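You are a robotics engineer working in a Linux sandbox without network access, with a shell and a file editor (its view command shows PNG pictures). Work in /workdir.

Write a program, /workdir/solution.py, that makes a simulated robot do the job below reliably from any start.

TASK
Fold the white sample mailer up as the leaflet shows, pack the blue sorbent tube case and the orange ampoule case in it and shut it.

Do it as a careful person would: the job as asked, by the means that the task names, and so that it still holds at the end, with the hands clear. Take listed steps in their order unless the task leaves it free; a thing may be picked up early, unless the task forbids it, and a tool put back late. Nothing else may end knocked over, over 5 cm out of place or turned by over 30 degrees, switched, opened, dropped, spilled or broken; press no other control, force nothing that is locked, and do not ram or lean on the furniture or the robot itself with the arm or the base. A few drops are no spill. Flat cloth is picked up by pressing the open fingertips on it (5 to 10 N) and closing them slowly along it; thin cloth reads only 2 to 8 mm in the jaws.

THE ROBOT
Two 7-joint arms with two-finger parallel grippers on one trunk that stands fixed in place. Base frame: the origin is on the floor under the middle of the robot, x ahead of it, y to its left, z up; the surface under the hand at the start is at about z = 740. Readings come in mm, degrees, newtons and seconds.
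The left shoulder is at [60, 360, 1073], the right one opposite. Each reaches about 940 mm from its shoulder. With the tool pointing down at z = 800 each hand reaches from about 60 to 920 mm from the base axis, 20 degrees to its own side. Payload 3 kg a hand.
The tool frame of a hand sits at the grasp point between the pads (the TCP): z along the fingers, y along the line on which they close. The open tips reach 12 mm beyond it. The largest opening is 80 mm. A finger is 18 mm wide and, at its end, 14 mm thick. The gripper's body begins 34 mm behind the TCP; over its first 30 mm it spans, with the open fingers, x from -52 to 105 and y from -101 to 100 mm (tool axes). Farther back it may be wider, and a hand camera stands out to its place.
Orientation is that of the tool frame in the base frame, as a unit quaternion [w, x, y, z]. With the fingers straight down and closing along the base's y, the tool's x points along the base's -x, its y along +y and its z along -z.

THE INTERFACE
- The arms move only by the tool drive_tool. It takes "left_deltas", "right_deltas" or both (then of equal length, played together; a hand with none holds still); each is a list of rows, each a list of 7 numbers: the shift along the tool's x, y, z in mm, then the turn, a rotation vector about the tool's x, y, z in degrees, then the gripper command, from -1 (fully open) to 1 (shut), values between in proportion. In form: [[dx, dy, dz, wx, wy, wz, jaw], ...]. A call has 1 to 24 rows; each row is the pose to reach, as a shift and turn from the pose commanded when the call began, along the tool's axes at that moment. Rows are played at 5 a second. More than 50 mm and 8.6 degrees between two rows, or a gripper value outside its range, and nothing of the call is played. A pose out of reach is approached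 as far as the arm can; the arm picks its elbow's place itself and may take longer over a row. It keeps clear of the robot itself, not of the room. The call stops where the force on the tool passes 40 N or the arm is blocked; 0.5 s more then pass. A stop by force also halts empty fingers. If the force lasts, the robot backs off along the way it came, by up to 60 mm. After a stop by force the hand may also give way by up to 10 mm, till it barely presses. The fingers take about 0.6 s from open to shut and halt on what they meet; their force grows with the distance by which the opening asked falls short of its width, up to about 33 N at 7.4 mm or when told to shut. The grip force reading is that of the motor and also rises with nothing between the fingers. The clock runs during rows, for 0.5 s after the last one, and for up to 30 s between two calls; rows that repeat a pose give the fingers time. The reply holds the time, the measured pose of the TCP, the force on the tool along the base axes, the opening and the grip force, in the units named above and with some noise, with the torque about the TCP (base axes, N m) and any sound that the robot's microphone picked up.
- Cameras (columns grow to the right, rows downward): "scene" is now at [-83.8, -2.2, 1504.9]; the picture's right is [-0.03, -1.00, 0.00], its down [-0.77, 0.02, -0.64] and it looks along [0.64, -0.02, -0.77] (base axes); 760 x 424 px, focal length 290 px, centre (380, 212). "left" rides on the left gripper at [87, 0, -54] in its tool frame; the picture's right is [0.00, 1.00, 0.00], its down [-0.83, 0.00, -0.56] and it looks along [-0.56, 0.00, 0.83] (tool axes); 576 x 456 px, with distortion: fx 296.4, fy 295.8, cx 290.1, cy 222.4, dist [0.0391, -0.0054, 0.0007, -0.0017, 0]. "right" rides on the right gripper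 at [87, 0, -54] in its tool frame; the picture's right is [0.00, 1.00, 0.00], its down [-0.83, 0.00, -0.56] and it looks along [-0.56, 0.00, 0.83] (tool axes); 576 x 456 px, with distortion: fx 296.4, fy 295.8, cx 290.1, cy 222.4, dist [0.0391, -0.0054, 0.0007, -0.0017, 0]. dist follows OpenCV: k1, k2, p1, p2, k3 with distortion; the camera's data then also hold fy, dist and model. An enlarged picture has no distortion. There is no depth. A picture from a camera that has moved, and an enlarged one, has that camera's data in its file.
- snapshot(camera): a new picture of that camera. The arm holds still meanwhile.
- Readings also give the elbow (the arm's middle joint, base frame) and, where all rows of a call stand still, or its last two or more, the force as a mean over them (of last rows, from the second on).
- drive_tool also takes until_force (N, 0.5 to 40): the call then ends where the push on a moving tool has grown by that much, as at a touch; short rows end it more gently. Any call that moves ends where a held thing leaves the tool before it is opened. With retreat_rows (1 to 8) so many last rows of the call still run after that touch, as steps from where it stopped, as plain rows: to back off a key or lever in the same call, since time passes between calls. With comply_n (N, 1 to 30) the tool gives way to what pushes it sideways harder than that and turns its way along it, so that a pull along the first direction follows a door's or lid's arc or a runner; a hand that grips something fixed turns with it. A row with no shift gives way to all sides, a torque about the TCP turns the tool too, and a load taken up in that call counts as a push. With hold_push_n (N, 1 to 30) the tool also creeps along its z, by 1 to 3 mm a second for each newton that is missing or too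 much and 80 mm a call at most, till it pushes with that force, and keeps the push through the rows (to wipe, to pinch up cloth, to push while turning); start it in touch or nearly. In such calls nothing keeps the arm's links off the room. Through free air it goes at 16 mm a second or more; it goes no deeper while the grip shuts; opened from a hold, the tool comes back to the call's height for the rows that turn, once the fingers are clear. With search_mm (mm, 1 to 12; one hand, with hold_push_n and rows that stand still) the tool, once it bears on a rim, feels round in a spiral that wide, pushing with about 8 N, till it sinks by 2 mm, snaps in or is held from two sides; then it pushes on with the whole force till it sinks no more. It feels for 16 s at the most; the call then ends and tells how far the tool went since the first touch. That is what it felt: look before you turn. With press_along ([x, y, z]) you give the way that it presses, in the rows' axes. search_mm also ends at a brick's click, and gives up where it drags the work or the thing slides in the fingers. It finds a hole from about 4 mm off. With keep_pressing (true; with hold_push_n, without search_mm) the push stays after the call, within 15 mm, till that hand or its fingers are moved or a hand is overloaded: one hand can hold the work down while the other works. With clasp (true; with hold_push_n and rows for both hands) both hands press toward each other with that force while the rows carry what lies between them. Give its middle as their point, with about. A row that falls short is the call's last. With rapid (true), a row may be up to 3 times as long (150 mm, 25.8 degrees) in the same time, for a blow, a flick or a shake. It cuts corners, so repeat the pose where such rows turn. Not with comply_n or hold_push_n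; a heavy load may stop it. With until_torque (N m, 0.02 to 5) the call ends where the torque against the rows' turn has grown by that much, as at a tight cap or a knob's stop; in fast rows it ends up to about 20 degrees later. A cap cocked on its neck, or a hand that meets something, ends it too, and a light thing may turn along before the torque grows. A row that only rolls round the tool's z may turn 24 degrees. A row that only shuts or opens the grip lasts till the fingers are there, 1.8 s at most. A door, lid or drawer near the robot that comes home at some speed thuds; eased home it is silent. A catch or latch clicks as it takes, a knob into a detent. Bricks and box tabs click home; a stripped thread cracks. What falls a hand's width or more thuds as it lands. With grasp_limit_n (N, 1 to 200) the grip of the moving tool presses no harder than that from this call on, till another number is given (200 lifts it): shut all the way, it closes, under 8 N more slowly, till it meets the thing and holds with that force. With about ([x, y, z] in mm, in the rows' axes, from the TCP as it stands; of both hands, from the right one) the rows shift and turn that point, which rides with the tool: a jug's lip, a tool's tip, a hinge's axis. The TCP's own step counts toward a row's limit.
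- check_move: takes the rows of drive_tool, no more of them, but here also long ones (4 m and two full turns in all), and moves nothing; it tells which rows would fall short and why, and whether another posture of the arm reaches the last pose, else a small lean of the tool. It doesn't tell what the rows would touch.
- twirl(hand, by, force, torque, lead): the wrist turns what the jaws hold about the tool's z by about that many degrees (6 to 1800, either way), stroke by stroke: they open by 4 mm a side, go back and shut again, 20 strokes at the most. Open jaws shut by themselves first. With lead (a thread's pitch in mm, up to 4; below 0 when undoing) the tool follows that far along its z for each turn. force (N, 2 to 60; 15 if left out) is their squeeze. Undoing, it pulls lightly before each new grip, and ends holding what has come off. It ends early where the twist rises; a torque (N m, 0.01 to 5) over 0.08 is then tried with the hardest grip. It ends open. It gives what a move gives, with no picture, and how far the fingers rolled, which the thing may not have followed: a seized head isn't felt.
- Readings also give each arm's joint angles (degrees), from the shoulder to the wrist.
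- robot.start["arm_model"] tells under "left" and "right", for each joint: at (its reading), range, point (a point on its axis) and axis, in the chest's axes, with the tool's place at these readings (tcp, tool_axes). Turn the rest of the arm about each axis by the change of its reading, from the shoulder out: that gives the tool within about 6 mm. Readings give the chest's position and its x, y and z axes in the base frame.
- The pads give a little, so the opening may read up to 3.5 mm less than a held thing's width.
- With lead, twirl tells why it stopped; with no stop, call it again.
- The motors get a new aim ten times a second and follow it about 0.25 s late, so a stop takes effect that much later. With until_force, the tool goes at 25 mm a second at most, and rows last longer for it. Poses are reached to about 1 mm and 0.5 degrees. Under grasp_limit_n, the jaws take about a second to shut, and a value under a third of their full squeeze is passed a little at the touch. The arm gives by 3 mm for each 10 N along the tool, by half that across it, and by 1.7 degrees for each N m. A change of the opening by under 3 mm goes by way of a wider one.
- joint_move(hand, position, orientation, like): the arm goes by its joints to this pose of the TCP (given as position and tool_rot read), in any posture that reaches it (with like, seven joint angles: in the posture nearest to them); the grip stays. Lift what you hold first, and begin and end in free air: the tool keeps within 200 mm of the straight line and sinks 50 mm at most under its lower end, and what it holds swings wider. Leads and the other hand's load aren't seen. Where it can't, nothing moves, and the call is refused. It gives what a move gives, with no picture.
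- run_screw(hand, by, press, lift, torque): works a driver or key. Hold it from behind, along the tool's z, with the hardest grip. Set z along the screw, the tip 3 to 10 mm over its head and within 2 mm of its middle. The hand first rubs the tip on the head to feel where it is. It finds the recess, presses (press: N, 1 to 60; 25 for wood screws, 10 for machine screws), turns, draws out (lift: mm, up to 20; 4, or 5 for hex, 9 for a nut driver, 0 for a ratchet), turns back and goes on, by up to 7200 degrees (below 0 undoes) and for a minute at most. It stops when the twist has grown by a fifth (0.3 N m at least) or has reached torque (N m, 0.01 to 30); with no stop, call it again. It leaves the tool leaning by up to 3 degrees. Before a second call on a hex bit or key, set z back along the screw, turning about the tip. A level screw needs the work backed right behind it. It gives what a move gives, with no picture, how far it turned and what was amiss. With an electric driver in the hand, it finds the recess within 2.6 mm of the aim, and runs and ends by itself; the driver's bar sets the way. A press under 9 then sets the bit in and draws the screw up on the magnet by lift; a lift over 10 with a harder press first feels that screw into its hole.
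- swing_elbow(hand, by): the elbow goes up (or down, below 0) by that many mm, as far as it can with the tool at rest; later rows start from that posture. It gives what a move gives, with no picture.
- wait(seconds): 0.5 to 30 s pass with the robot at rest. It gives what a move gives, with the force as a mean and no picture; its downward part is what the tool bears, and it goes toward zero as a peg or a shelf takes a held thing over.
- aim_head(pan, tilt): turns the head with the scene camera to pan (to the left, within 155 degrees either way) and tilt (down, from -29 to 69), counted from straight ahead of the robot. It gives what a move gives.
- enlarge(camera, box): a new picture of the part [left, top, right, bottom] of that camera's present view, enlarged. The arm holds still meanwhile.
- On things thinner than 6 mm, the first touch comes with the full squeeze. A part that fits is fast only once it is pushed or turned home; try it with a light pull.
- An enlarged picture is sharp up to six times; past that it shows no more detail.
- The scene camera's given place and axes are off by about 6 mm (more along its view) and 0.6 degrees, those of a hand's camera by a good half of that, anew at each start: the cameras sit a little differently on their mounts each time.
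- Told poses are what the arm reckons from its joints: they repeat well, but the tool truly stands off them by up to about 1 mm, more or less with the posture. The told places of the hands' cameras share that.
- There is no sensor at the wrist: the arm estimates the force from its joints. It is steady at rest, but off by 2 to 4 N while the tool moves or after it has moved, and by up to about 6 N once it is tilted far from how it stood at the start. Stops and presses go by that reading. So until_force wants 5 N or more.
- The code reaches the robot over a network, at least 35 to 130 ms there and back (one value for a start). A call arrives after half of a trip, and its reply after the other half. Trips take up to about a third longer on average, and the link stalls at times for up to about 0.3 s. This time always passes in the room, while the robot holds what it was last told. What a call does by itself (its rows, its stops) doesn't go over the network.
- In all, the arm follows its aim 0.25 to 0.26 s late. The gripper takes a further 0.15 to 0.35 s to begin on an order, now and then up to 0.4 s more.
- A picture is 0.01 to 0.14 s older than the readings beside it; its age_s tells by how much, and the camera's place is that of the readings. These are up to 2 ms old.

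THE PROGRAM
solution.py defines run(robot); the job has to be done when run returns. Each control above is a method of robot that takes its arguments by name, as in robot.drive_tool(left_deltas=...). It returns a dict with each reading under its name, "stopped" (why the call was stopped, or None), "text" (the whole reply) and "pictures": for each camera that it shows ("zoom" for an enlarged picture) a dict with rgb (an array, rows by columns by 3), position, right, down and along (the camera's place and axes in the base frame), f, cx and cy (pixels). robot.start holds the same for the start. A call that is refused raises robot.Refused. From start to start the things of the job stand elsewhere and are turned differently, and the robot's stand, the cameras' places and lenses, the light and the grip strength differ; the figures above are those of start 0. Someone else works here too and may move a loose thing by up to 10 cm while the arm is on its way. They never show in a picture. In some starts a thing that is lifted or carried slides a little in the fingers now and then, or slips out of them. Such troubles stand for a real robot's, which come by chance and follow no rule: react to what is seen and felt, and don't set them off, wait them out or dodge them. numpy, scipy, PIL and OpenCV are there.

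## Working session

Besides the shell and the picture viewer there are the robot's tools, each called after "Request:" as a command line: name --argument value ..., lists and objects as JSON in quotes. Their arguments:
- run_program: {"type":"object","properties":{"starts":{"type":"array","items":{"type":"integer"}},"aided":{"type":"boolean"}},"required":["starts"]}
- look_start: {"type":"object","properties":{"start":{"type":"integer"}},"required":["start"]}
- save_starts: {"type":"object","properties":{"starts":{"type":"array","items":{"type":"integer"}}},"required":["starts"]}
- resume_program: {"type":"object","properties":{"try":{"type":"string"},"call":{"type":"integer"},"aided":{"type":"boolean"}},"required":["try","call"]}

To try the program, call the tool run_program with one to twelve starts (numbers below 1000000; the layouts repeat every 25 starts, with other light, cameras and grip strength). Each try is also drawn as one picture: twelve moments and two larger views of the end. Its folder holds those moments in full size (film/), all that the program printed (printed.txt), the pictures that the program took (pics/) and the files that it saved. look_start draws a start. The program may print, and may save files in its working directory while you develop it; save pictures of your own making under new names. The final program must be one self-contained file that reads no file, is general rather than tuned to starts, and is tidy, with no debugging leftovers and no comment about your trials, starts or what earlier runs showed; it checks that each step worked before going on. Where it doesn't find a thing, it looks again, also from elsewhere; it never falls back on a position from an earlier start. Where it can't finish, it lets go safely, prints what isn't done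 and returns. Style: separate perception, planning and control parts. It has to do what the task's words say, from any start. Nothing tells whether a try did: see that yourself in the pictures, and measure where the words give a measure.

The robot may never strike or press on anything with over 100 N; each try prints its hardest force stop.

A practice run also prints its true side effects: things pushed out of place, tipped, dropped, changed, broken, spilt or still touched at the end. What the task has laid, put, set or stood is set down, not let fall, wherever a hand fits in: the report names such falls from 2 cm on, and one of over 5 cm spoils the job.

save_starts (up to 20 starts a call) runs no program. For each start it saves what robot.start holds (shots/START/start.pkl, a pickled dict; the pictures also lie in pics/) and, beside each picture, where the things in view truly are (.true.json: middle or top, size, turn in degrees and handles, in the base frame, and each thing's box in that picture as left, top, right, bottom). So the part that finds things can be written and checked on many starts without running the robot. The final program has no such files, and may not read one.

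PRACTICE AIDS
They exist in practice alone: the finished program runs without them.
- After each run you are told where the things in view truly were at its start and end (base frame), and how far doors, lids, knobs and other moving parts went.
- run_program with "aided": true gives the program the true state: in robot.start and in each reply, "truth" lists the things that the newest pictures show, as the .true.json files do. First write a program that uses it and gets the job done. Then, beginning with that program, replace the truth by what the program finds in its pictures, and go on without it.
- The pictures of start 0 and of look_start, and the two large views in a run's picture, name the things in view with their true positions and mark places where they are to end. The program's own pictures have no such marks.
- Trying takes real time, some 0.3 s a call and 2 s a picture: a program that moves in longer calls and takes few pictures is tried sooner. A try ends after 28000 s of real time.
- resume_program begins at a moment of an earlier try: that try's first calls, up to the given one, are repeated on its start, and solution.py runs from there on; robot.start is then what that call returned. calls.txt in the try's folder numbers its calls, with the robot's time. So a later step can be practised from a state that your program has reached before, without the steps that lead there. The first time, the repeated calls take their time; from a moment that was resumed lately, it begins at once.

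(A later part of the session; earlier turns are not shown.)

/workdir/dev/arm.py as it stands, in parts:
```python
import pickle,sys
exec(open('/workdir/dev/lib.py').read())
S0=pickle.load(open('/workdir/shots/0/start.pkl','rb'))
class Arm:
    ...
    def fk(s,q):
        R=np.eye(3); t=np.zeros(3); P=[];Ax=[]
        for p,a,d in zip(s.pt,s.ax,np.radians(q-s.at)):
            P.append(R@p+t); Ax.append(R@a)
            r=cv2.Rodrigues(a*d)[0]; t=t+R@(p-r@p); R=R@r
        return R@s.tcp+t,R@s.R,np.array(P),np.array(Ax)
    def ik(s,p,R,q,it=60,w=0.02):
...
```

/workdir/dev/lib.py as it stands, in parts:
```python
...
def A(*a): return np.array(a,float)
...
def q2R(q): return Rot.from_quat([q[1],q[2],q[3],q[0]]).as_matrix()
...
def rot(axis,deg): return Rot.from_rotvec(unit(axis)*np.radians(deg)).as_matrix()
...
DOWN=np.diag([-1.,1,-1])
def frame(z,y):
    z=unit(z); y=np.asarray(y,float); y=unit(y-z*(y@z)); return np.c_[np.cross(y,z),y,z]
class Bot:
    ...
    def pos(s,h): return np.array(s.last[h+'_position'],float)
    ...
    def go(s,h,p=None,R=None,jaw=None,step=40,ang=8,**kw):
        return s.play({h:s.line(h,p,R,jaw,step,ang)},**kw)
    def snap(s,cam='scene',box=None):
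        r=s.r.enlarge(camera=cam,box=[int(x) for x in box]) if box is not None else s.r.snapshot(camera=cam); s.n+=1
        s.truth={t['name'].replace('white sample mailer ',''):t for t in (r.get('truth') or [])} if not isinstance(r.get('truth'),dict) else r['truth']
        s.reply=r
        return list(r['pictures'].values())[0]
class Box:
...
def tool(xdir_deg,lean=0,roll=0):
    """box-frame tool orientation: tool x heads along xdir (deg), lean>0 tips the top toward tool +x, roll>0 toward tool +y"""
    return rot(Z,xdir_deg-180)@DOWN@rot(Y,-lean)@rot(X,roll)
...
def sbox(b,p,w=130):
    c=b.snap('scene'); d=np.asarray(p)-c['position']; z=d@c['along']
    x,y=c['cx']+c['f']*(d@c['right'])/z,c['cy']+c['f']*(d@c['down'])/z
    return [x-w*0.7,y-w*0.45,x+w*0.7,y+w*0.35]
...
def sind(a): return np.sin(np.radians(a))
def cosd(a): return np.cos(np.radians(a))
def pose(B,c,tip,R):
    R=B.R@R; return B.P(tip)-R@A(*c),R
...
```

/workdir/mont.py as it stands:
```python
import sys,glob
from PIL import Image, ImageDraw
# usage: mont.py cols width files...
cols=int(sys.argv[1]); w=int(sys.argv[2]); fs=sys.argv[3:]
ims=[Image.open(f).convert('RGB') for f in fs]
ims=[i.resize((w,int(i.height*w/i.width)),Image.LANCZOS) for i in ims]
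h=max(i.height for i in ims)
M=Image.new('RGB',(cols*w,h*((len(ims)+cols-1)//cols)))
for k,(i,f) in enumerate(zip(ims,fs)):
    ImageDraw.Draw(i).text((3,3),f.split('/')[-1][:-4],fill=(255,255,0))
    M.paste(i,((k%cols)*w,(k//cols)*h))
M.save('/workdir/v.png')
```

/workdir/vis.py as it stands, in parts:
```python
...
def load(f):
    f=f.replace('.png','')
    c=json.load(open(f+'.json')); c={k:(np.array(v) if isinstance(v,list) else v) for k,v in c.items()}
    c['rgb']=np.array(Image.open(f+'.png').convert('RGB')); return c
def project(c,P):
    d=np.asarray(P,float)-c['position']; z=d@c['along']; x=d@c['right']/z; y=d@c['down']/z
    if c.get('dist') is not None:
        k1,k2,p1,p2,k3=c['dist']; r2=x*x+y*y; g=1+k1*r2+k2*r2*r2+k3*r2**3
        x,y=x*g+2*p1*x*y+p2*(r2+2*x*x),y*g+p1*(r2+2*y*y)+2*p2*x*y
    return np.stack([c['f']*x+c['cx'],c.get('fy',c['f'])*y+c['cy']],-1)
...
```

```bash
cd /workdir; cat > dev/geo.py <<'E'
import sys,warnings; sys.path.insert(0,'/workdir/dev'); warnings.simplefilter('ignore')
from arm import *
from PIL import Image,ImageDraw
def mirror(o,su=1,sv=1): return [(u*su,v*sv) for u,v in o]
def rect(u0,u1,v0,v1): return [(u0,v0),(u1,v0),(u1,v1),(u0,v1)]
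EAR=[(90,110.5),(115,109),(139.5,95),(139.5,61),(135.5,57),(90,57)]
PAN={'base':(None,(0,0),(1,0),rect(-93.2,93.2,-54,54)),
 'F':('base',(0,-54),(0,-1),rect(-90,90,-112.5,-54)),'B':('base',(0,54),(0,1),rect(-90,90,54,113)),
 'L':('B',(0,113),(0,1),rect(-82.3,82.3,113,217.7)),'T':('L',(0,217.7),(0,1),[(-77.5,217.7),(77.5,217.7),(77.5,250),(71,263),(56,269.5),(-56,269.5),(-71,263),(-77.5,250)])}
for s,n in((-1,'l'),(1,'r')):
    PAN[n+'fe']=('F',(90*s,0),(s,0),mirror(EAR,s,-1)); PAN[n+'be']=('B',(90*s,0),(s,0),mirror(EAR,s))
    PAN[n+'o']=('base',(93.2*s,0),(s,0),mirror(rect(93.2,152.3,-55.5,55.5),s)); PAN[n+'t']=(n+'o',(152.3*s,0),(s,0),mirror(rect(152.3,159.2,-51.7,51.7),s))
    PAN[n+'i']=(n+'t',(159.2*s,0),(s,0),mirror([(159.2,-51.7),(216,-48.5),(219,-39),(219,39),(216,48.5),(159.2,51.7)],s))
    PAN[n+'w']=('L',(82.3*s,0),(s,0),mirror([(82.3,115),(100,122),(118,137),(132,159),(132,193),(82.3,210)],s))
def panels(ang):
    T={}
    for n,(par,h,d,o) in PAN.items():
        R,t=T[par] if par else (np.eye(3),np.zeros(3))
        r=rot(np.cross(A(*d,0),Z),ang.get(n,0)); h=A(*h,1.4); T[n]=(R@r,t+R@(h-r@h))
    return T
def grid_in(o,d=5):
    o=np.array(o,np.float32); u,v=np.meshgrid(np.arange(o[:,0].min(),o[:,0].max(),d),np.arange(o[:,1].min(),o[:,1].max(),d))
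    P=[p for p in np.c_[u.ravel(),v.ravel()] if cv2.pointPolygonTest(o,(float(p[0]),float(p[1])),False)>0]
    for a,b in zip(o,np.roll(o,-1,0)): P+=list(np.linspace(a,b,int(np.linalg.norm(b-a)/3)+2))
    P=np.array(P); return np.c_[P,np.full(len(P),1.4)]
PP={n:grid_in(v[3]) for n,v in PAN.items()}
def hand_boxes(g):
    B={'body':(-20,20,-102,102,46,112),'top':(-32,32,-45,45,85,125),'block':(-52,-20,-17,17,56,95),'cam':(75,115,-22,22,63,102),'stalk':(20,80,-17,17,70,112),'l7':(-44,44,-44,44,115,170),'knob':(-98,-40,-30,30,122,172)}
    for s,n in((1,'+'),(-1,'-')):
        for k,(w,x,h0,h1) in enumerate(((14,8.9,0,14),(19,9.5,14,26),(26,10.5,26,46))):
            y=sorted((s*g/2,s*(g/2+w))); B[f'f{n}{k}']=(-x,x,*y,h0,h1)
    return {n:(A(b[0]+b[1],b[2]+b[3],24-b[4]-b[5])/2,A(b[1]-b[0],b[3]-b[2],b[5]-b[4])/2) for n,b in B.items()}
def sdf(P,p,R,g,fingers=True):
    Q=(P-p)@R; best=(1e9,None,0)
    for n,(c,e) in hand_boxes(g).items():
        if n[0]=='f' and (not fingers or (fingers=='upper' and n[2]!='2')): continue
        if n=='l7': q=np.c_[np.hypot(Q[:,0],Q[:,1])-44,np.abs(Q[:,2]-c[2])-e[2]]
        else: q=np.abs(Q-c)-e
        d=np.linalg.norm(np.maximum(q,0),axis=1)+np.minimum(q.max(1),0); i=d.argmin()
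        if d[i]<best[0]: best=(d[i],n,i)
    return best
_hp={}
def hand_pts(g):
    g=round(g/4)*4
    if g not in _hp:
        P=[];N=[]
        for n,(c,e) in hand_boxes(g).items():
            if n=='l7': q=np.array([(44*cosd(a),44*sind(a),z) for a in range(0,360,15) for z in(-e[2],0,e[2])])
            else:
                q=np.stack(np.meshgrid(*[np.linspace(-x,x,max(2,int(x/5)+1)) for x in e]),-1).reshape(-1,3); q=q[(np.abs(np.abs(q)-e)<1e-6).sum(1)>=2]
            P.append(c+q); N+=[n]*len(q)
        _hp[g]=np.vstack(P),N
    return _hp[g]
def arm_spheres(a,q):
    t,R,P,Ax=a.fk(q); z=R[:,2]; j7=t-z*207; S=[]
    for k in np.linspace(-10,40,3): S.append((*(j7-z*k),46))
    for k in np.linspace(0,1,4): S.append((*(j7+(P[5]-j7)*k),50))
    sg=1 if a.h=='left' else -1
    for k in (-20,30,80): S.append((*(P[5]+BULGE*sg*Ax[5]*k),50))
    for k in np.linspace(.25,1,6): S.append((*(P[5]+(P[3]-P[5])*k+BULGE*sg*Ax[5]*60*max(0,1-k*1.6)),58))
    return np.array(S)
BULGE=-1
def check(poses,B,ang=None,qs=None,fingers='upper'):
    """poses: {hand:(p,R,gap)} world. returns dict of clearances"""
    out={}
    W={h:(hand_pts(g)[0]@R.T+p,hand_pts(g)[1]) for h,(p,R,g) in poses.items()}
    for h,(p,R,g) in poses.items():
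        P,N=W[h]; m=np.array([n[0]!='f' for n in N]); i=np.where(m,P[:,2],1e9).argmin(); out[h[0]+':table']=(P[i,2]-740,N[i])
        if ang is not None:
            best=(1e9,)
            for n,(Rr,t) in panels(ang).items():
                d,k,_=sdf((PP[n]@Rr.T+t)@B.R.T+B.o,p,R,g,fingers)
                if d-1.4<best[0]: best=(d-1.4,k+'-'+n)
            out[h[0]+':card']=best
    if len(poses)==2:
        d1,n1,i1=sdf(W['left'][0],*poses['right']); d2,n2,i2=sdf(W['right'][0],*poses['left'])
        out['hands']=min((d1,W['left'][1][i1]+'/'+n1),(d2,n2+'/'+W['right'][1][i2]))
    if qs:
        S={h:arm_spheres(ARM[h],q) for h,q in qs.items()}
        for h in S: out[h[0]+':armtable']=((S[h][:,2]-S[h][:,3]).min()-740,'')
        if len(S)==2:
            a,b=S['left'],S['right']; d=(np.linalg.norm(a[:,None,:3]-b[None,:,:3],axis=2)-a[:,3:]-b[:,3]).min()
            for h,o in(('left','right'),('right','left')):
                d=min(d,(np.linalg.norm(S[h][:,None,:3]-W[o][0][None,::3],axis=2)-S[h][:,3:]).min())
            out['arms']=(d,'')
    return out
ARM={h:Arm(h) for h in('left','right')}
def solve(h,p,R,q=None):
    a=ARM[h]; best=None
    seeds=[q] if q is not None else [a.at+A(0,0,0,0,0,0,d) for d in(0,80,-90,-170)]
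    for s in seeds:
        qq,e,P=a.ik(p,R,s,it=25 if q is not None else 50)
        m=min((qq-a.lim[:,0])[[0,1,2,4,5,6]].min(),(a.lim[:,1]-qq).min(),qq[3]-24)
        sc=m-e*10-abs(qq[2])*.1
        if best is None or sc>best[0]: best=(sc,qq,e,m)
    return best[1:]
def report(tag,poses,B,ang=None,qs=None):
    qs=qs if qs is not None else {}; s=''
    for h,(p,R,g) in poses.items():
        qs[h],e,m=solve(h,p,R,qs.get(h)); s+=f" {h[0]}q{np.round(qs[h]).astype(int)}"+(f' ERR{e:.0f}' if e>1 else '')
    o=check(poses,B,ang,{h:qs[h] for h in poses})
    print(tag,s,'|',' '.join(f'{k}={v[0]:.0f}({v[1]})' for k,v in o.items() if v[0]<(30 if k in('hands','arms') else 12)))
    return qs
def draw(scenes,B,s=0.9):
    ims=[]
    for poses,ang in scenes:
        row=[]
        for ax in((0,1),(0,2),(1,2)):
            im=Image.new('RGB',(int(560*s),int(400*s)),'white'); D=ImageDraw.Draw(im)
            f=lambda P:[(280*s+x*s,(380-y if ax[1]==2 else 240-y)*s) for x,y in P[:,list(ax)]]
            for n,(R,t) in panels(ang).items():
                o=np.c_[np.array(PAN[n][3]),np.full(len(PAN[n][3]),1.4)]@R.T+t; D.polygon(f(o),outline='black')
            for h,(p,R,g) in poses.items():
                for n,(c,e) in hand_boxes(g).items():
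                    V=np.array([(i,j,k) for i in(-1,1) for j in(-1,1) for k in(-1,1)])*e+c
                    Q=np.array(f((V@R.T+p-B.o)@B.R),np.float32); D.polygon([tuple(x) for x in cv2.convexHull(Q)[:,0]],outline='red' if h=='left' else 'blue')
            row.append(np.array(im))
        ims.append(np.hstack(row))
    Image.fromarray(np.vstack(ims)).save('/workdir/v.png')
E
cat > /tmp/t.py <<'E'
import sys; sys.path.insert(0,'/workdir/dev')
from geo import *
B=Box(655,-159,167)
def E(a,i=0,t=0): return A(0,-54-(58.5-i)*cosd(a)-(1.4-t)*sind(a),1.4+(58.5-i)*sind(a)-(1.4-t)*cosd(a))
qs={}
for a in (0,90,120,130,135):
    report(a,{'left':(*pose(B,(-8.9,0,12),E(a,8,2) if a else E(0),tool(-90,20 if a else 0)),40),'right':(*pose(B,(8.9,0,12),(0,25,3),tool(90,22)),80)},B,{'F':a},qs)
E
python3 /tmp/t.py; grep -o "joint angles.*" runs/023_start10/printed.txt | head; python3 mont.py 2 760 runs/023_start10/film/10_301s.png runs/023_start10/film/01_12s.png
```

```text
0  lq[ 31  60   3  73  -3  47 -69] rq[   7   40    9  114   41   21 -101] | hands=-5(knob/knob) arms=1()
90  lq[ 24  56  14  76  11  42 -80] rq[   8   40    9  114   41   21 -101] | hands=-0(knob/knob) arms=-3()
120  lq[ 27  59  12  72  13  43 -79] rq[   8   40    9  113   42   21 -101] | hands=-18(knob/knob) arms=-25()
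130  lq[ 29  60  10  71  14  43 -79] rq[   8   40    8  113   42   21 -101] | hands=-23(knob/knob) arms=-34()
135  lq[ 30  60   9  70  16  43 -80] rq[   8   40    8  113   42   21 -102] | hands=-19(knob/knob) arms=-38()
```

View /workdir/v.png

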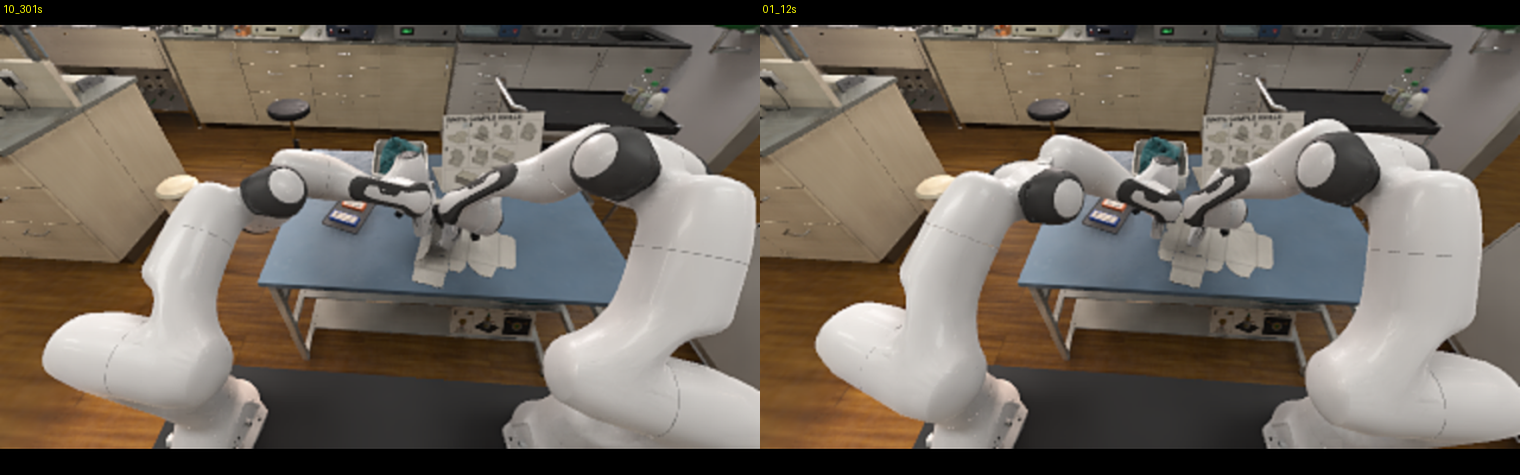

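```bash
cd /workdir; cat > dev/e1.py <<'E'
def run(robot):
    b=Bot(robot)
    b.go('right',A(600,-200,900),DOWN)
    Rl=frame(A(0,-0.83,-0.56),A(-1,0,0))
    if Rl[2,0]<0: Rl=Rl@rot(Z,180)
    print(Rl)
    b.go('left',A(600,200,1000),rot(Z,-90)@DOWN)
    b.go('left',A(600,150,1020),rot(X,-115)@rot(Z,-90)@DOWN)
    out=[]
    for hd in (180,90,-90,-135):
        b.go('right',R=rot(Z,180)@DOWN@rot(Z,180) if 0 else tool(180)); b.go('right',R=tool(hd))
        b.snap('left'); b.snap('scene',sbox(b,A(600,-200,1030),150))
        out.append((b.n,b.pos('right').tolist(),b.last['right_tool_rot'],b.last['right_joint angles'],b.last['left_joint angles']))
    print(out)
E
cat dev/lib.py dev/e1.py > solution.py; python3 - <<'E'
import sys; sys.path.insert(0,'/workdir/dev')
from geo import *
R=rot(X,-115)@rot(Z,-90)@DOWN; print(R, R@A(-.56,0,.83)); print(solve('left',A(600,150,1020),R))
E
```

```text
[[-0.   1.   0. ]
 [-0.4 -0.  -0.9]
 [-0.9 -0.   0.4]] [ 0.  -0.5  0.9]
(array([  -2.2,   31.9,    1.2,  119.3,  101.3,  111.8, -148.7]), np.float64(2.2737367544323206e-13), np.float64(54.737297433674684))
```

```bash
cd /workdir; cat > dev/e1.py <<'E'
def run(robot):
    import pickle
    b=Bot(robot)
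    b.go('right',A(600,-200,900),DOWN)
    b.go('left',A(600,200,1000),rot(Z,-90)@DOWN)
    b.go('left',A(600,110,1080),rot(X,-56)@rot(Z,-90)@DOWN)
    out=[]
    for hd in (180,90,-90,-135):
        b.go('right',R=tool(180)); b.go('right',R=tool(hd))
        c=b.snap('left'); out.append((c,{k:v for k,v in b.last.items() if k!='text'}))
    pickle.dump(out,open('o.pkl','wb'))
E
cat dev/lib.py dev/e1.py > solution.py
```

```text
(no output)
```

Request:
run_program --starts '[0]'

```text
start 0: the program ran to its end; ended at 23 s after 15 calls; force stops 0; side effects: none; picture: runs/024_start0/film.png
truly, at the start (base frame, mm): white sample mailer middle [546.0, -134.0, 741.0], turned -93.0 degrees; blue sorbent tube case middle [584.0, 268.0, 752.0], turned 52.0 degrees; white sample mailer inside top [550.0, -134.0, 743.0], turned -93.0 degrees; orange ampoule case middle [650.0, 215.0, 752.0], turned 52.0 degrees; grey post tray middle [617.0, 242.0, 744.0], turned 52.0 degrees; white sample mailer right back ear middle [621.0, -252.0, 741.0], turned to 0.0 degrees (shut 90.0, open 0.0); white sample mailer right outer wall middle [538.0, -257.0, 741.0], turned to -0.0 degrees (shut 90.0, open 0.0); white sample mailer right wall top middle [536.0, -290.0, 741.0], turned to 0.0 degrees (shut 90.0, open 0.0); white sample mailer right lid wing middle [705.0, -247.0, 741.0], turned to 0.0 degrees (shut 90.0, open 0.0); white sample mailer right inner wall middle [534.0, -322.0, 741.0], turned to 0.0 degrees (shut 90.0, open 0.0); white sample mailer back wall middle [629.0, -139.0, 741.0], turned to -0.0 degrees (shut 90.0, open 0.0); white sample mailer left inner wall middle [557.0, 54.0, 741.0], turned to 0.0 degrees (shut 90.0, open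 0.0); white sample mailer right front ear middle [457.0, -242.0, 741.0], turned to -0.0 degrees (shut 90.0, open 0.0); white sample mailer lid middle [711.0, -144.0, 741.0], turned to -0.0 degrees (shut 90.0, open 0.0); white sample mailer left wall top middle [555.0, 22.0, 741.0], turned to 0.0 degrees (shut 90.0, open 0.0); white sample mailer front wall middle [462.0, -129.0, 741.0], turned to 0.0 degrees (shut 90.0, open 0.0)
truly, at the end (base frame, mm): white sample mailer middle [546.0, -134.0, 741.0], turned -93.0 degrees; blue sorbent tube case middle [584.0, 268.0, 752.0], turned 52.0 degrees; white sample mailer inside top [550.0, -134.0, 743.0], turned -93.0 degrees; orange ampoule case middle [650.0, 215.0, 752.0], turned 52.0 degrees; white sample mailer right back ear middle [621.0, -252.0, 741.0], turned to 0.0 degrees (shut 90.0, open 0.0); white sample mailer back wall middle [629.0, -139.0, 741.0], turned to -0.0 degrees (shut 90.0, open 0.0); white sample mailer right outer wall middle [538.0, -257.0, 741.0], turned to -0.0 degrees (shut 90.0, open 0.0); white sample mailer right wall top middle [536.0, -290.0, 741.0], turned to 0.0 degrees (shut 90.0, open 0.0); white sample mailer right lid wing middle [705.0, -247.0, 741.0], turned to 0.0 degrees (shut 90.0, open 0.0); white sample mailer lid middle [711.0, -144.0, 741.0], turned to -0.0 degrees (shut 90.0, open 0.0); white sample mailer right inner wall middle [534.0, -322.0, 741.0], turned to 0.0 degrees (shut 90.0, open 0.0); white sample mailer right front ear middle [457.0, -242.0, 741.0], turned to -0.0 degrees (shut 90.0, open 0.0); white sample mailer front wall middle [462.0, -129.0, 741.0], turned to 0.0 degrees (shut 90.0, open 0.0); white sample mailer left back ear middle [634.0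, -26.0, 741.0], turned to 0.0 degrees (shut 90.0, open 0.0); white sample mailer left outer wall middle [553.0, -11.0, 741.0], turned to -0.0 degrees (shut 90.0, open 0.0); white sample mailer tuck flap middle [789.0, -149.0, 741.0], turned to -0.0 degrees (shut 90.0, open 0.0)
truly, parts that move: white sample mailer right back ear turns from 90 (shut) to 0 (open) degrees: 0 at the start, 0 to 0 on the way, 0 at the end; white sample mailer right outer wall turns from 90 (shut) to 0 (open) degrees: -0 at the start, -0 to -0 on the way, -0 at the end; white sample mailer right wall top turns from 90 (shut) to 0 (open) degrees: 0 at the start, 0 to 0 on the way, 0 at the end; white sample mailer right lid wing turns from 90 (shut) to 0 (open) degrees: 0 at the start, 0 to 0 on the way, 0 at the end; white sample mailer right inner wall turns from 90 (shut) to 0 (open) degrees: 0 at the start, 0 to 0 on the way, 0 at the end; white sample mailer back wall turns from 90 (shut) to 0 (open) degrees: -0 at the start, -0 to -0 on the way, -0 at the end; white sample mailer left inner wall turns from 90 (shut) to 0 (open) degrees: 0 at the start, 0 to 0 on the way, 0 at the end; white sample mailer right front ear turns from 90 (shut) to 0 (open) degrees: -0 at the start, -0 to -0 on the way, -0 at the end
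```

```bash
cd /workdir; cat > /tmp/t.py <<'E'
import sys,glob; sys.path.insert(0,'/workdir/dev'); sys.path.insert(0,'/workdir')
from geo import *
import vis
ims=[]
for c,r in pickle.load(open(glob.glob('/workdir/runs/024*/**/o.pkl',recursive=True)[0],'rb')):
    c={k:(np.array(v) if isinstance(v,list) else v) for k,v in c.items()}
    im=cv2.resize(c['rgb'],None,fx=2,fy=2,interpolation=cv2.INTER_CUBIC); p=A(*r['right_position']); R=q2R(r['right_tool_rot'])
    for n,(cc,e) in hand_boxes(80).items():
        V=np.array([(i,j,k) for i in(-1,1) for j in(-1,1) for k in(-1,1)])*e+cc
        if n=='l7': continue
        Q=vis.project(c,V@R.T+p)*2; cv2.polylines(im,[cv2.convexHull(Q.astype(np.int32))],True,(255,0,0),1)
    for s in arm_spheres(ARM['right'],A(*r['right_joint angles'])):
        q=vis.project(c,s[:3])*2; cv2.circle(im,tuple(q.astype(int)),int(2*296*s[3]/((s[:3]-c['position'])@c['along'])),(0,255,0),1)
    ims.append(im[::-1,::-1][60:760,200:950]); print(r['right_joint angles'],solve('right',p,R)[0])
Image.fromarray(np.vstack([np.hstack(ims[:2]),np.hstack(ims[2:])])).save('/workdir/v.png')
E
python3 /tmp/t.py
```

```text
[10.3, 16.5, 6.2, 124.4, -2.8, 39.4, 18.4] [ 15.1  16.4   1.4 124.4  -0.6  39.3  16.8]
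[22.5, 16.5, -6.1, 124.4, 2.8, 39.2, 104.6] [ 70.2  28.2 -54.9 122.8  33.1  45.1  84.2]
[-1.9, 17.3, 18.5, 124.2, -8.8, 39.8, -67.5] [ 13.8  16.5   2.7 124.3  -1.5  39.4 -72.5]
[4.4, 16.9, 12.2, 124.3, -5.4, 39.4, -24.9] [ 17.4  16.4  -0.9 124.4   0.6  39.2 -29. ]
```

View /workdir/v.png

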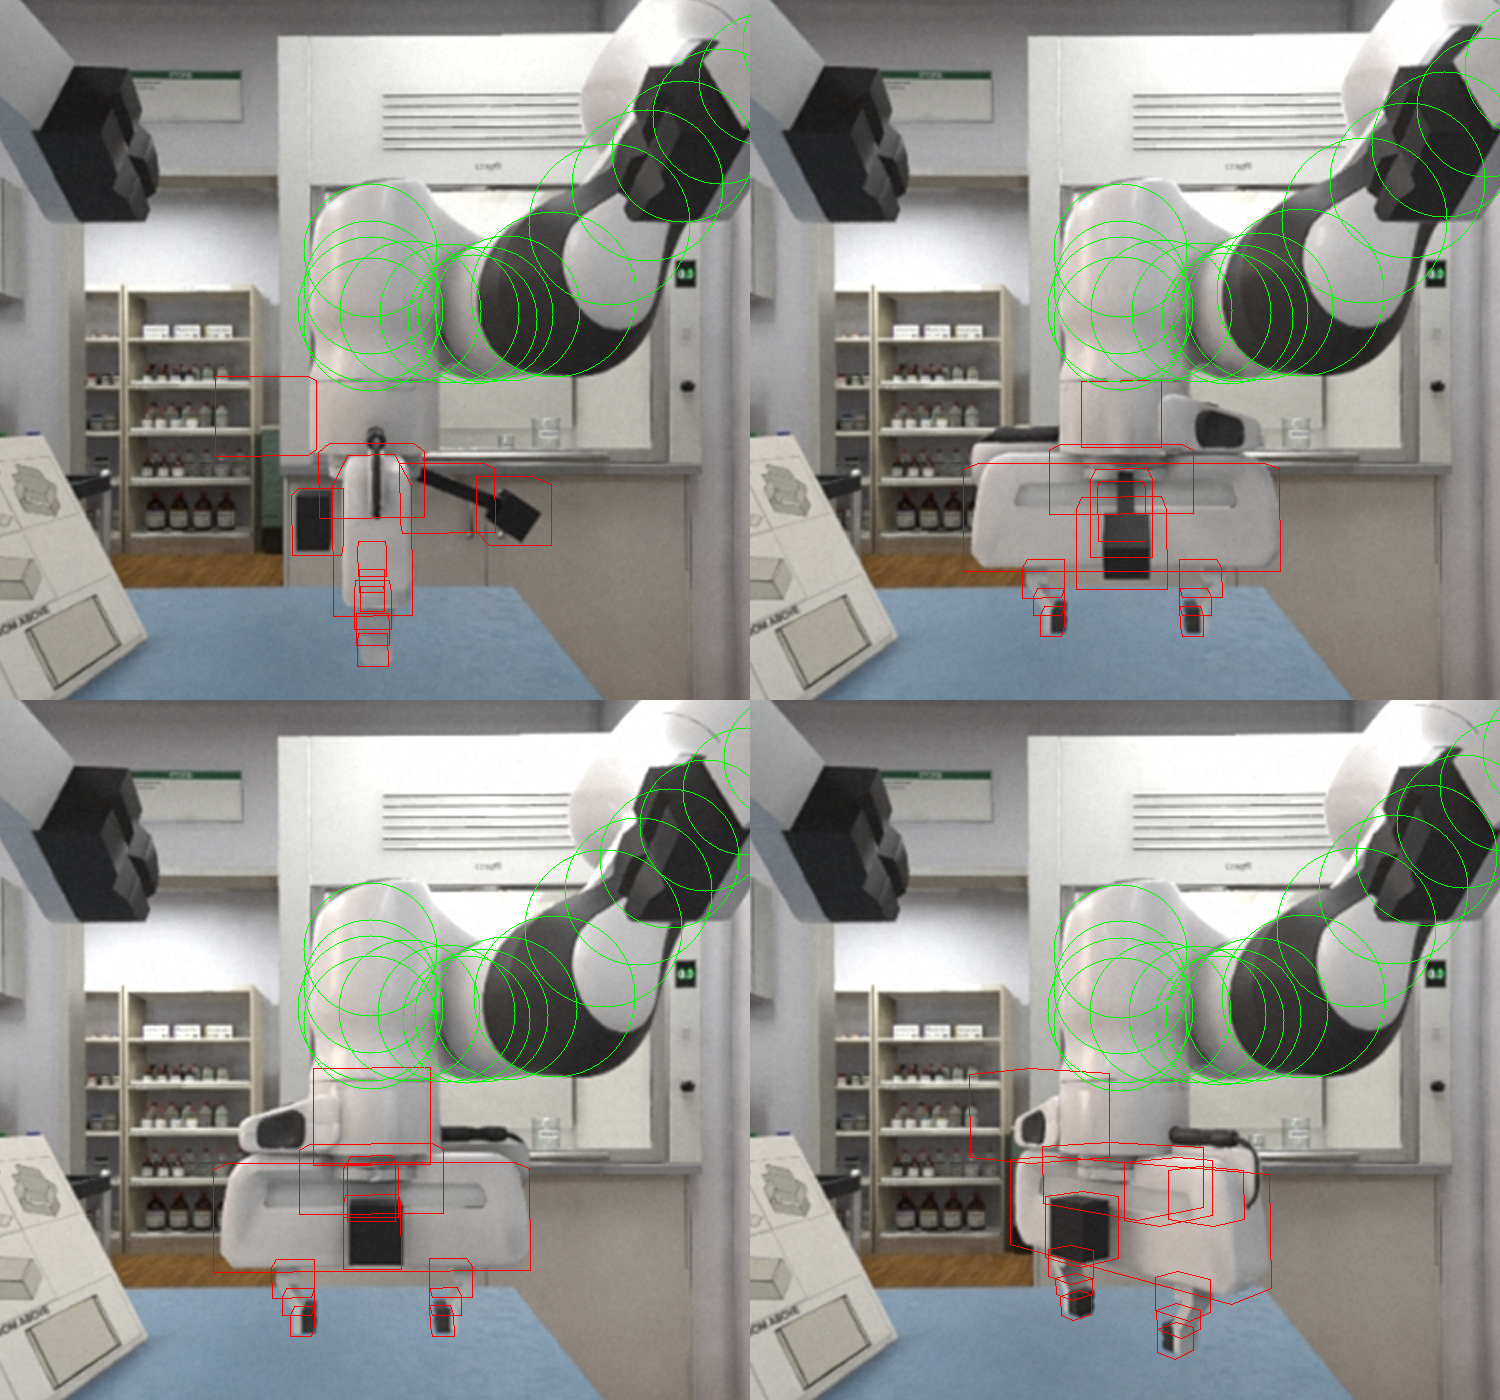

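```bash
cd /workdir; ls; ls dev runs; cat dev/lib.py; cat dev/e1.py
```

```text
dev
last.sh
mont.py
ov.png
pics
runs
shots
solution.py
start0
v.png
v2.png
vis.py
dev:
arm.py
e1.py
geo.py
lib.py

runs:
003_start0
004_start0
005_start0
006_start0
007_start0
008_start0
009_start0
010_start0
011_start0
012_start0
013_start0
014_start22
015_start0
016_start22
017_start22
018_start22
019_start22
020_start22
021_start10
022_start10
023_start10
024_start0
import numpy as np, cv2
from scipy.spatial.transform import Rotation as Rot
np.set_printoptions(precision=1,suppress=True,linewidth=200)
def A(*a): return np.array(a,float)
def unit(v): v=np.asarray(v,float); return v/np.linalg.norm(v)
def q2R(q): return Rot.from_quat([q[1],q[2],q[3],q[0]]).as_matrix()
def R2q(R):
    q=Rot.from_matrix(R).as_quat(); return [float(q[3]),float(q[0]),float(q[1]),float(q[2])]
def rot(axis,deg): return Rot.from_rotvec(unit(axis)*np.radians(deg)).as_matrix()
X,Y,Z=np.eye(3)
DOWN=np.diag([-1.,1,-1])
def frame(z,y):
    z=unit(z); y=np.asarray(y,float); y=unit(y-z*(y@z)); return np.c_[np.cross(y,z),y,z]
class Bot:
    def __init__(s,robot):
        s.r=robot; s.last=robot.start; s.n=0
        s.p={h:np.array(s.last[h+'_position'],float) for h in('left','right')}
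        s.R={h:q2R(s.last[h+'_tool_rot']) for h in('left','right')}
        s.jaw={h:1-s.last[h+'_finger_gap']/40 for h in('left','right')}
        s.jaw={h:float(np.clip(j if j<0.9 else 1,-1,1)) for h,j in s.jaw.items()}
    def pos(s,h): return np.array(s.last[h+'_position'],float)
    def force(s,h): return np.array(s.last[h+'_force'],float)
    def sync(s,h):
        s.p[h]=s.pos(h); s.R[h]=q2R(s.last[h+'_tool_rot'])
    def play(s,paths,**kw):
        n=max(len(v) for v in paths.values())
        paths={h:list(v)+[v[-1]]*(n-len(v)) for h,v in paths.items()}
        for i in range(0,n,24):
            args={}
            for h,v in paths.items():
                args[h+'_deltas']=[[*map(float,s.R[h].T@(p-s.p[h])),*map(float,Rot.from_matrix(s.R[h].T@R).as_rotvec(degrees=True)),float(j)] for p,R,j in v[i:i+24]]
            s.last=s.r.drive_tool(**args,**kw); s.n+=1
            for h,v in paths.items():
                p,R,j=v[i:i+24][-1]; s.p[h]=np.array(p); s.R[h]=R; s.jaw[h]=j
                if s.last['stopped'] or 'hold_push_n' in kw or 'comply_n' in kw: s.sync(h)
            for l in s.last['text'].split('\n'):
                if not l.startswith(('t:','left_','right_','chest','head','left joints allow','right joints allow','stops so')): print('   >',s.n,l[:260])
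            for h in paths:
                e=np.linalg.norm(s.pos(h)-s.p[h])
                if e>12: print('   OFF',s.n,h,round(e,1),s.last[h+'_joint angles']); raise SystemExit
            if s.last['stopped']: break
        return s.last
    def line(s,h,p=None,R=None,jaw=None,step=40,ang=8,start=None):
        p0,R0,j0=start or (s.p[h],s.R[h],s.jaw[h])
        p=p0 if p is None else np.asarray(p,float); R=R0 if R is None else R; jaw=j0 if jaw is None else jaw
        rv=Rot.from_matrix(R0.T@R).as_rotvec()
        n=int(max(1,np.ceil(np.linalg.norm(p-p0)/step),np.ceil(np.degrees(np.linalg.norm(rv))/ang)))
        return [(p0+(p-p0)*k/n,R0@Rot.from_rotvec(rv*k/n).as_matrix(),jaw) for k in range(1,n+1)]
    def go(s,h,p=None,R=None,jaw=None,step=40,ang=8,**kw):
        return s.play({h:s.line(h,p,R,jaw,step,ang)},**kw)
    def snap(s,cam='scene',box=None):
        r=s.r.enlarge(camera=cam,box=[int(x) for x in box]) if box is not None else s.r.snapshot(camera=cam); s.n+=1
        s.truth={t['name'].replace('white sample mailer ',''):t for t in (r.get('truth') or [])} if not isinstance(r.get('truth'),dict) else r['truth']
        s.reply=r
        return list(r['pictures'].values())[0]
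class Box:
    def __init__(s,x,y,yaw,z=740.): s.o=A(x,y,z); s.R=rot(Z,yaw); s.yaw=yaw
    def P(s,*p): return s.o+s.R@(A(*p) if len(p)==3 else np.asarray(p[0],float))
    def inv(s,p): return s.R.T@(np.asarray(p,float)-s.o)
def tool(xdir_deg,lean=0,roll=0):
    """box-frame tool orientation: tool x heads along xdir (deg), lean>0 tips the top toward tool +x, roll>0 toward tool +y"""
    return rot(Z,xdir_deg-180)@DOWN@rot(Y,-lean)@rot(X,roll)
SH={'front wall':'F','back wall':'B','lid':'L','tuck flap':'T','left front ear':'lfe','right front ear':'rfe','left back ear':'lbe','right back ear':'rbe','left outer wall':'lo','left wall top':'lt','left inner wall':'li','right outer wall':'ro','right wall top':'rt','right inner wall':'ri','left lid wing':'lw','right lid wing':'rw'}
def show(b,tag,cam='scene',box=None):
    b.snap(cam,box); T=b.truth; m=T.get('white sample mailer')
    print(f"[{b.n}] {tag} t={b.last['t']:.0f}",(m['centre'],m['yaw'],m['tilt']) if m else None,' '.join(f"{v}={T[k]['now']:.1f}" for k,v in SH.items() if k in T and abs(T[k]['now'])>=0.5),'| unseen',' '.join(v for k,v in SH.items() if k not in T))
def sbox(b,p,w=130):
    c=b.snap('scene'); d=np.asarray(p)-c['position']; z=d@c['along']
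    x,y=c['cx']+c['f']*(d@c['right'])/z,c['cy']+c['f']*(d@c['down'])/z
    return [x-w*0.7,y-w*0.45,x+w*0.7,y+w*0.35]
def J(g): return 1-g/40
def tbox(b,cam='scene'):
    b.snap(cam); m=b.truth['white sample mailer']; return Box(m['centre'][0],m['centre'][1],m['yaw'])
def sind(a): return np.sin(np.radians(a))
def cosd(a): return np.cos(np.radians(a))
def pose(B,c,tip,R):
    R=B.R@R; return B.P(tip)-R@A(*c),R
def st(b,B,tag):
    print(f'  {tag}:',*[f"{h[0]} p{B.inv(b.pos(h))} F{b.force(h)@B.R} g{b.last[h+'_finger_gap']}" for h in('left','right')])
def run(robot):
    import pickle
    b=Bot(robot)
    b.go('right',A(600,-200,900),DOWN)
    b.go('left',A(600,200,1000),rot(Z,-90)@DOWN)
    b.go('left',A(600,110,1080),rot(X,-56)@rot(Z,-90)@DOWN)
    out=[]
    for hd in (180,90,-90,-135):
        b.go('right',R=tool(180)); b.go('right',R=tool(hd))
        c=b.snap('left'); out.append((c,{k:v for k,v in b.last.items() if k!='text'}))
    pickle.dump(out,open('o.pkl','wb'))
```

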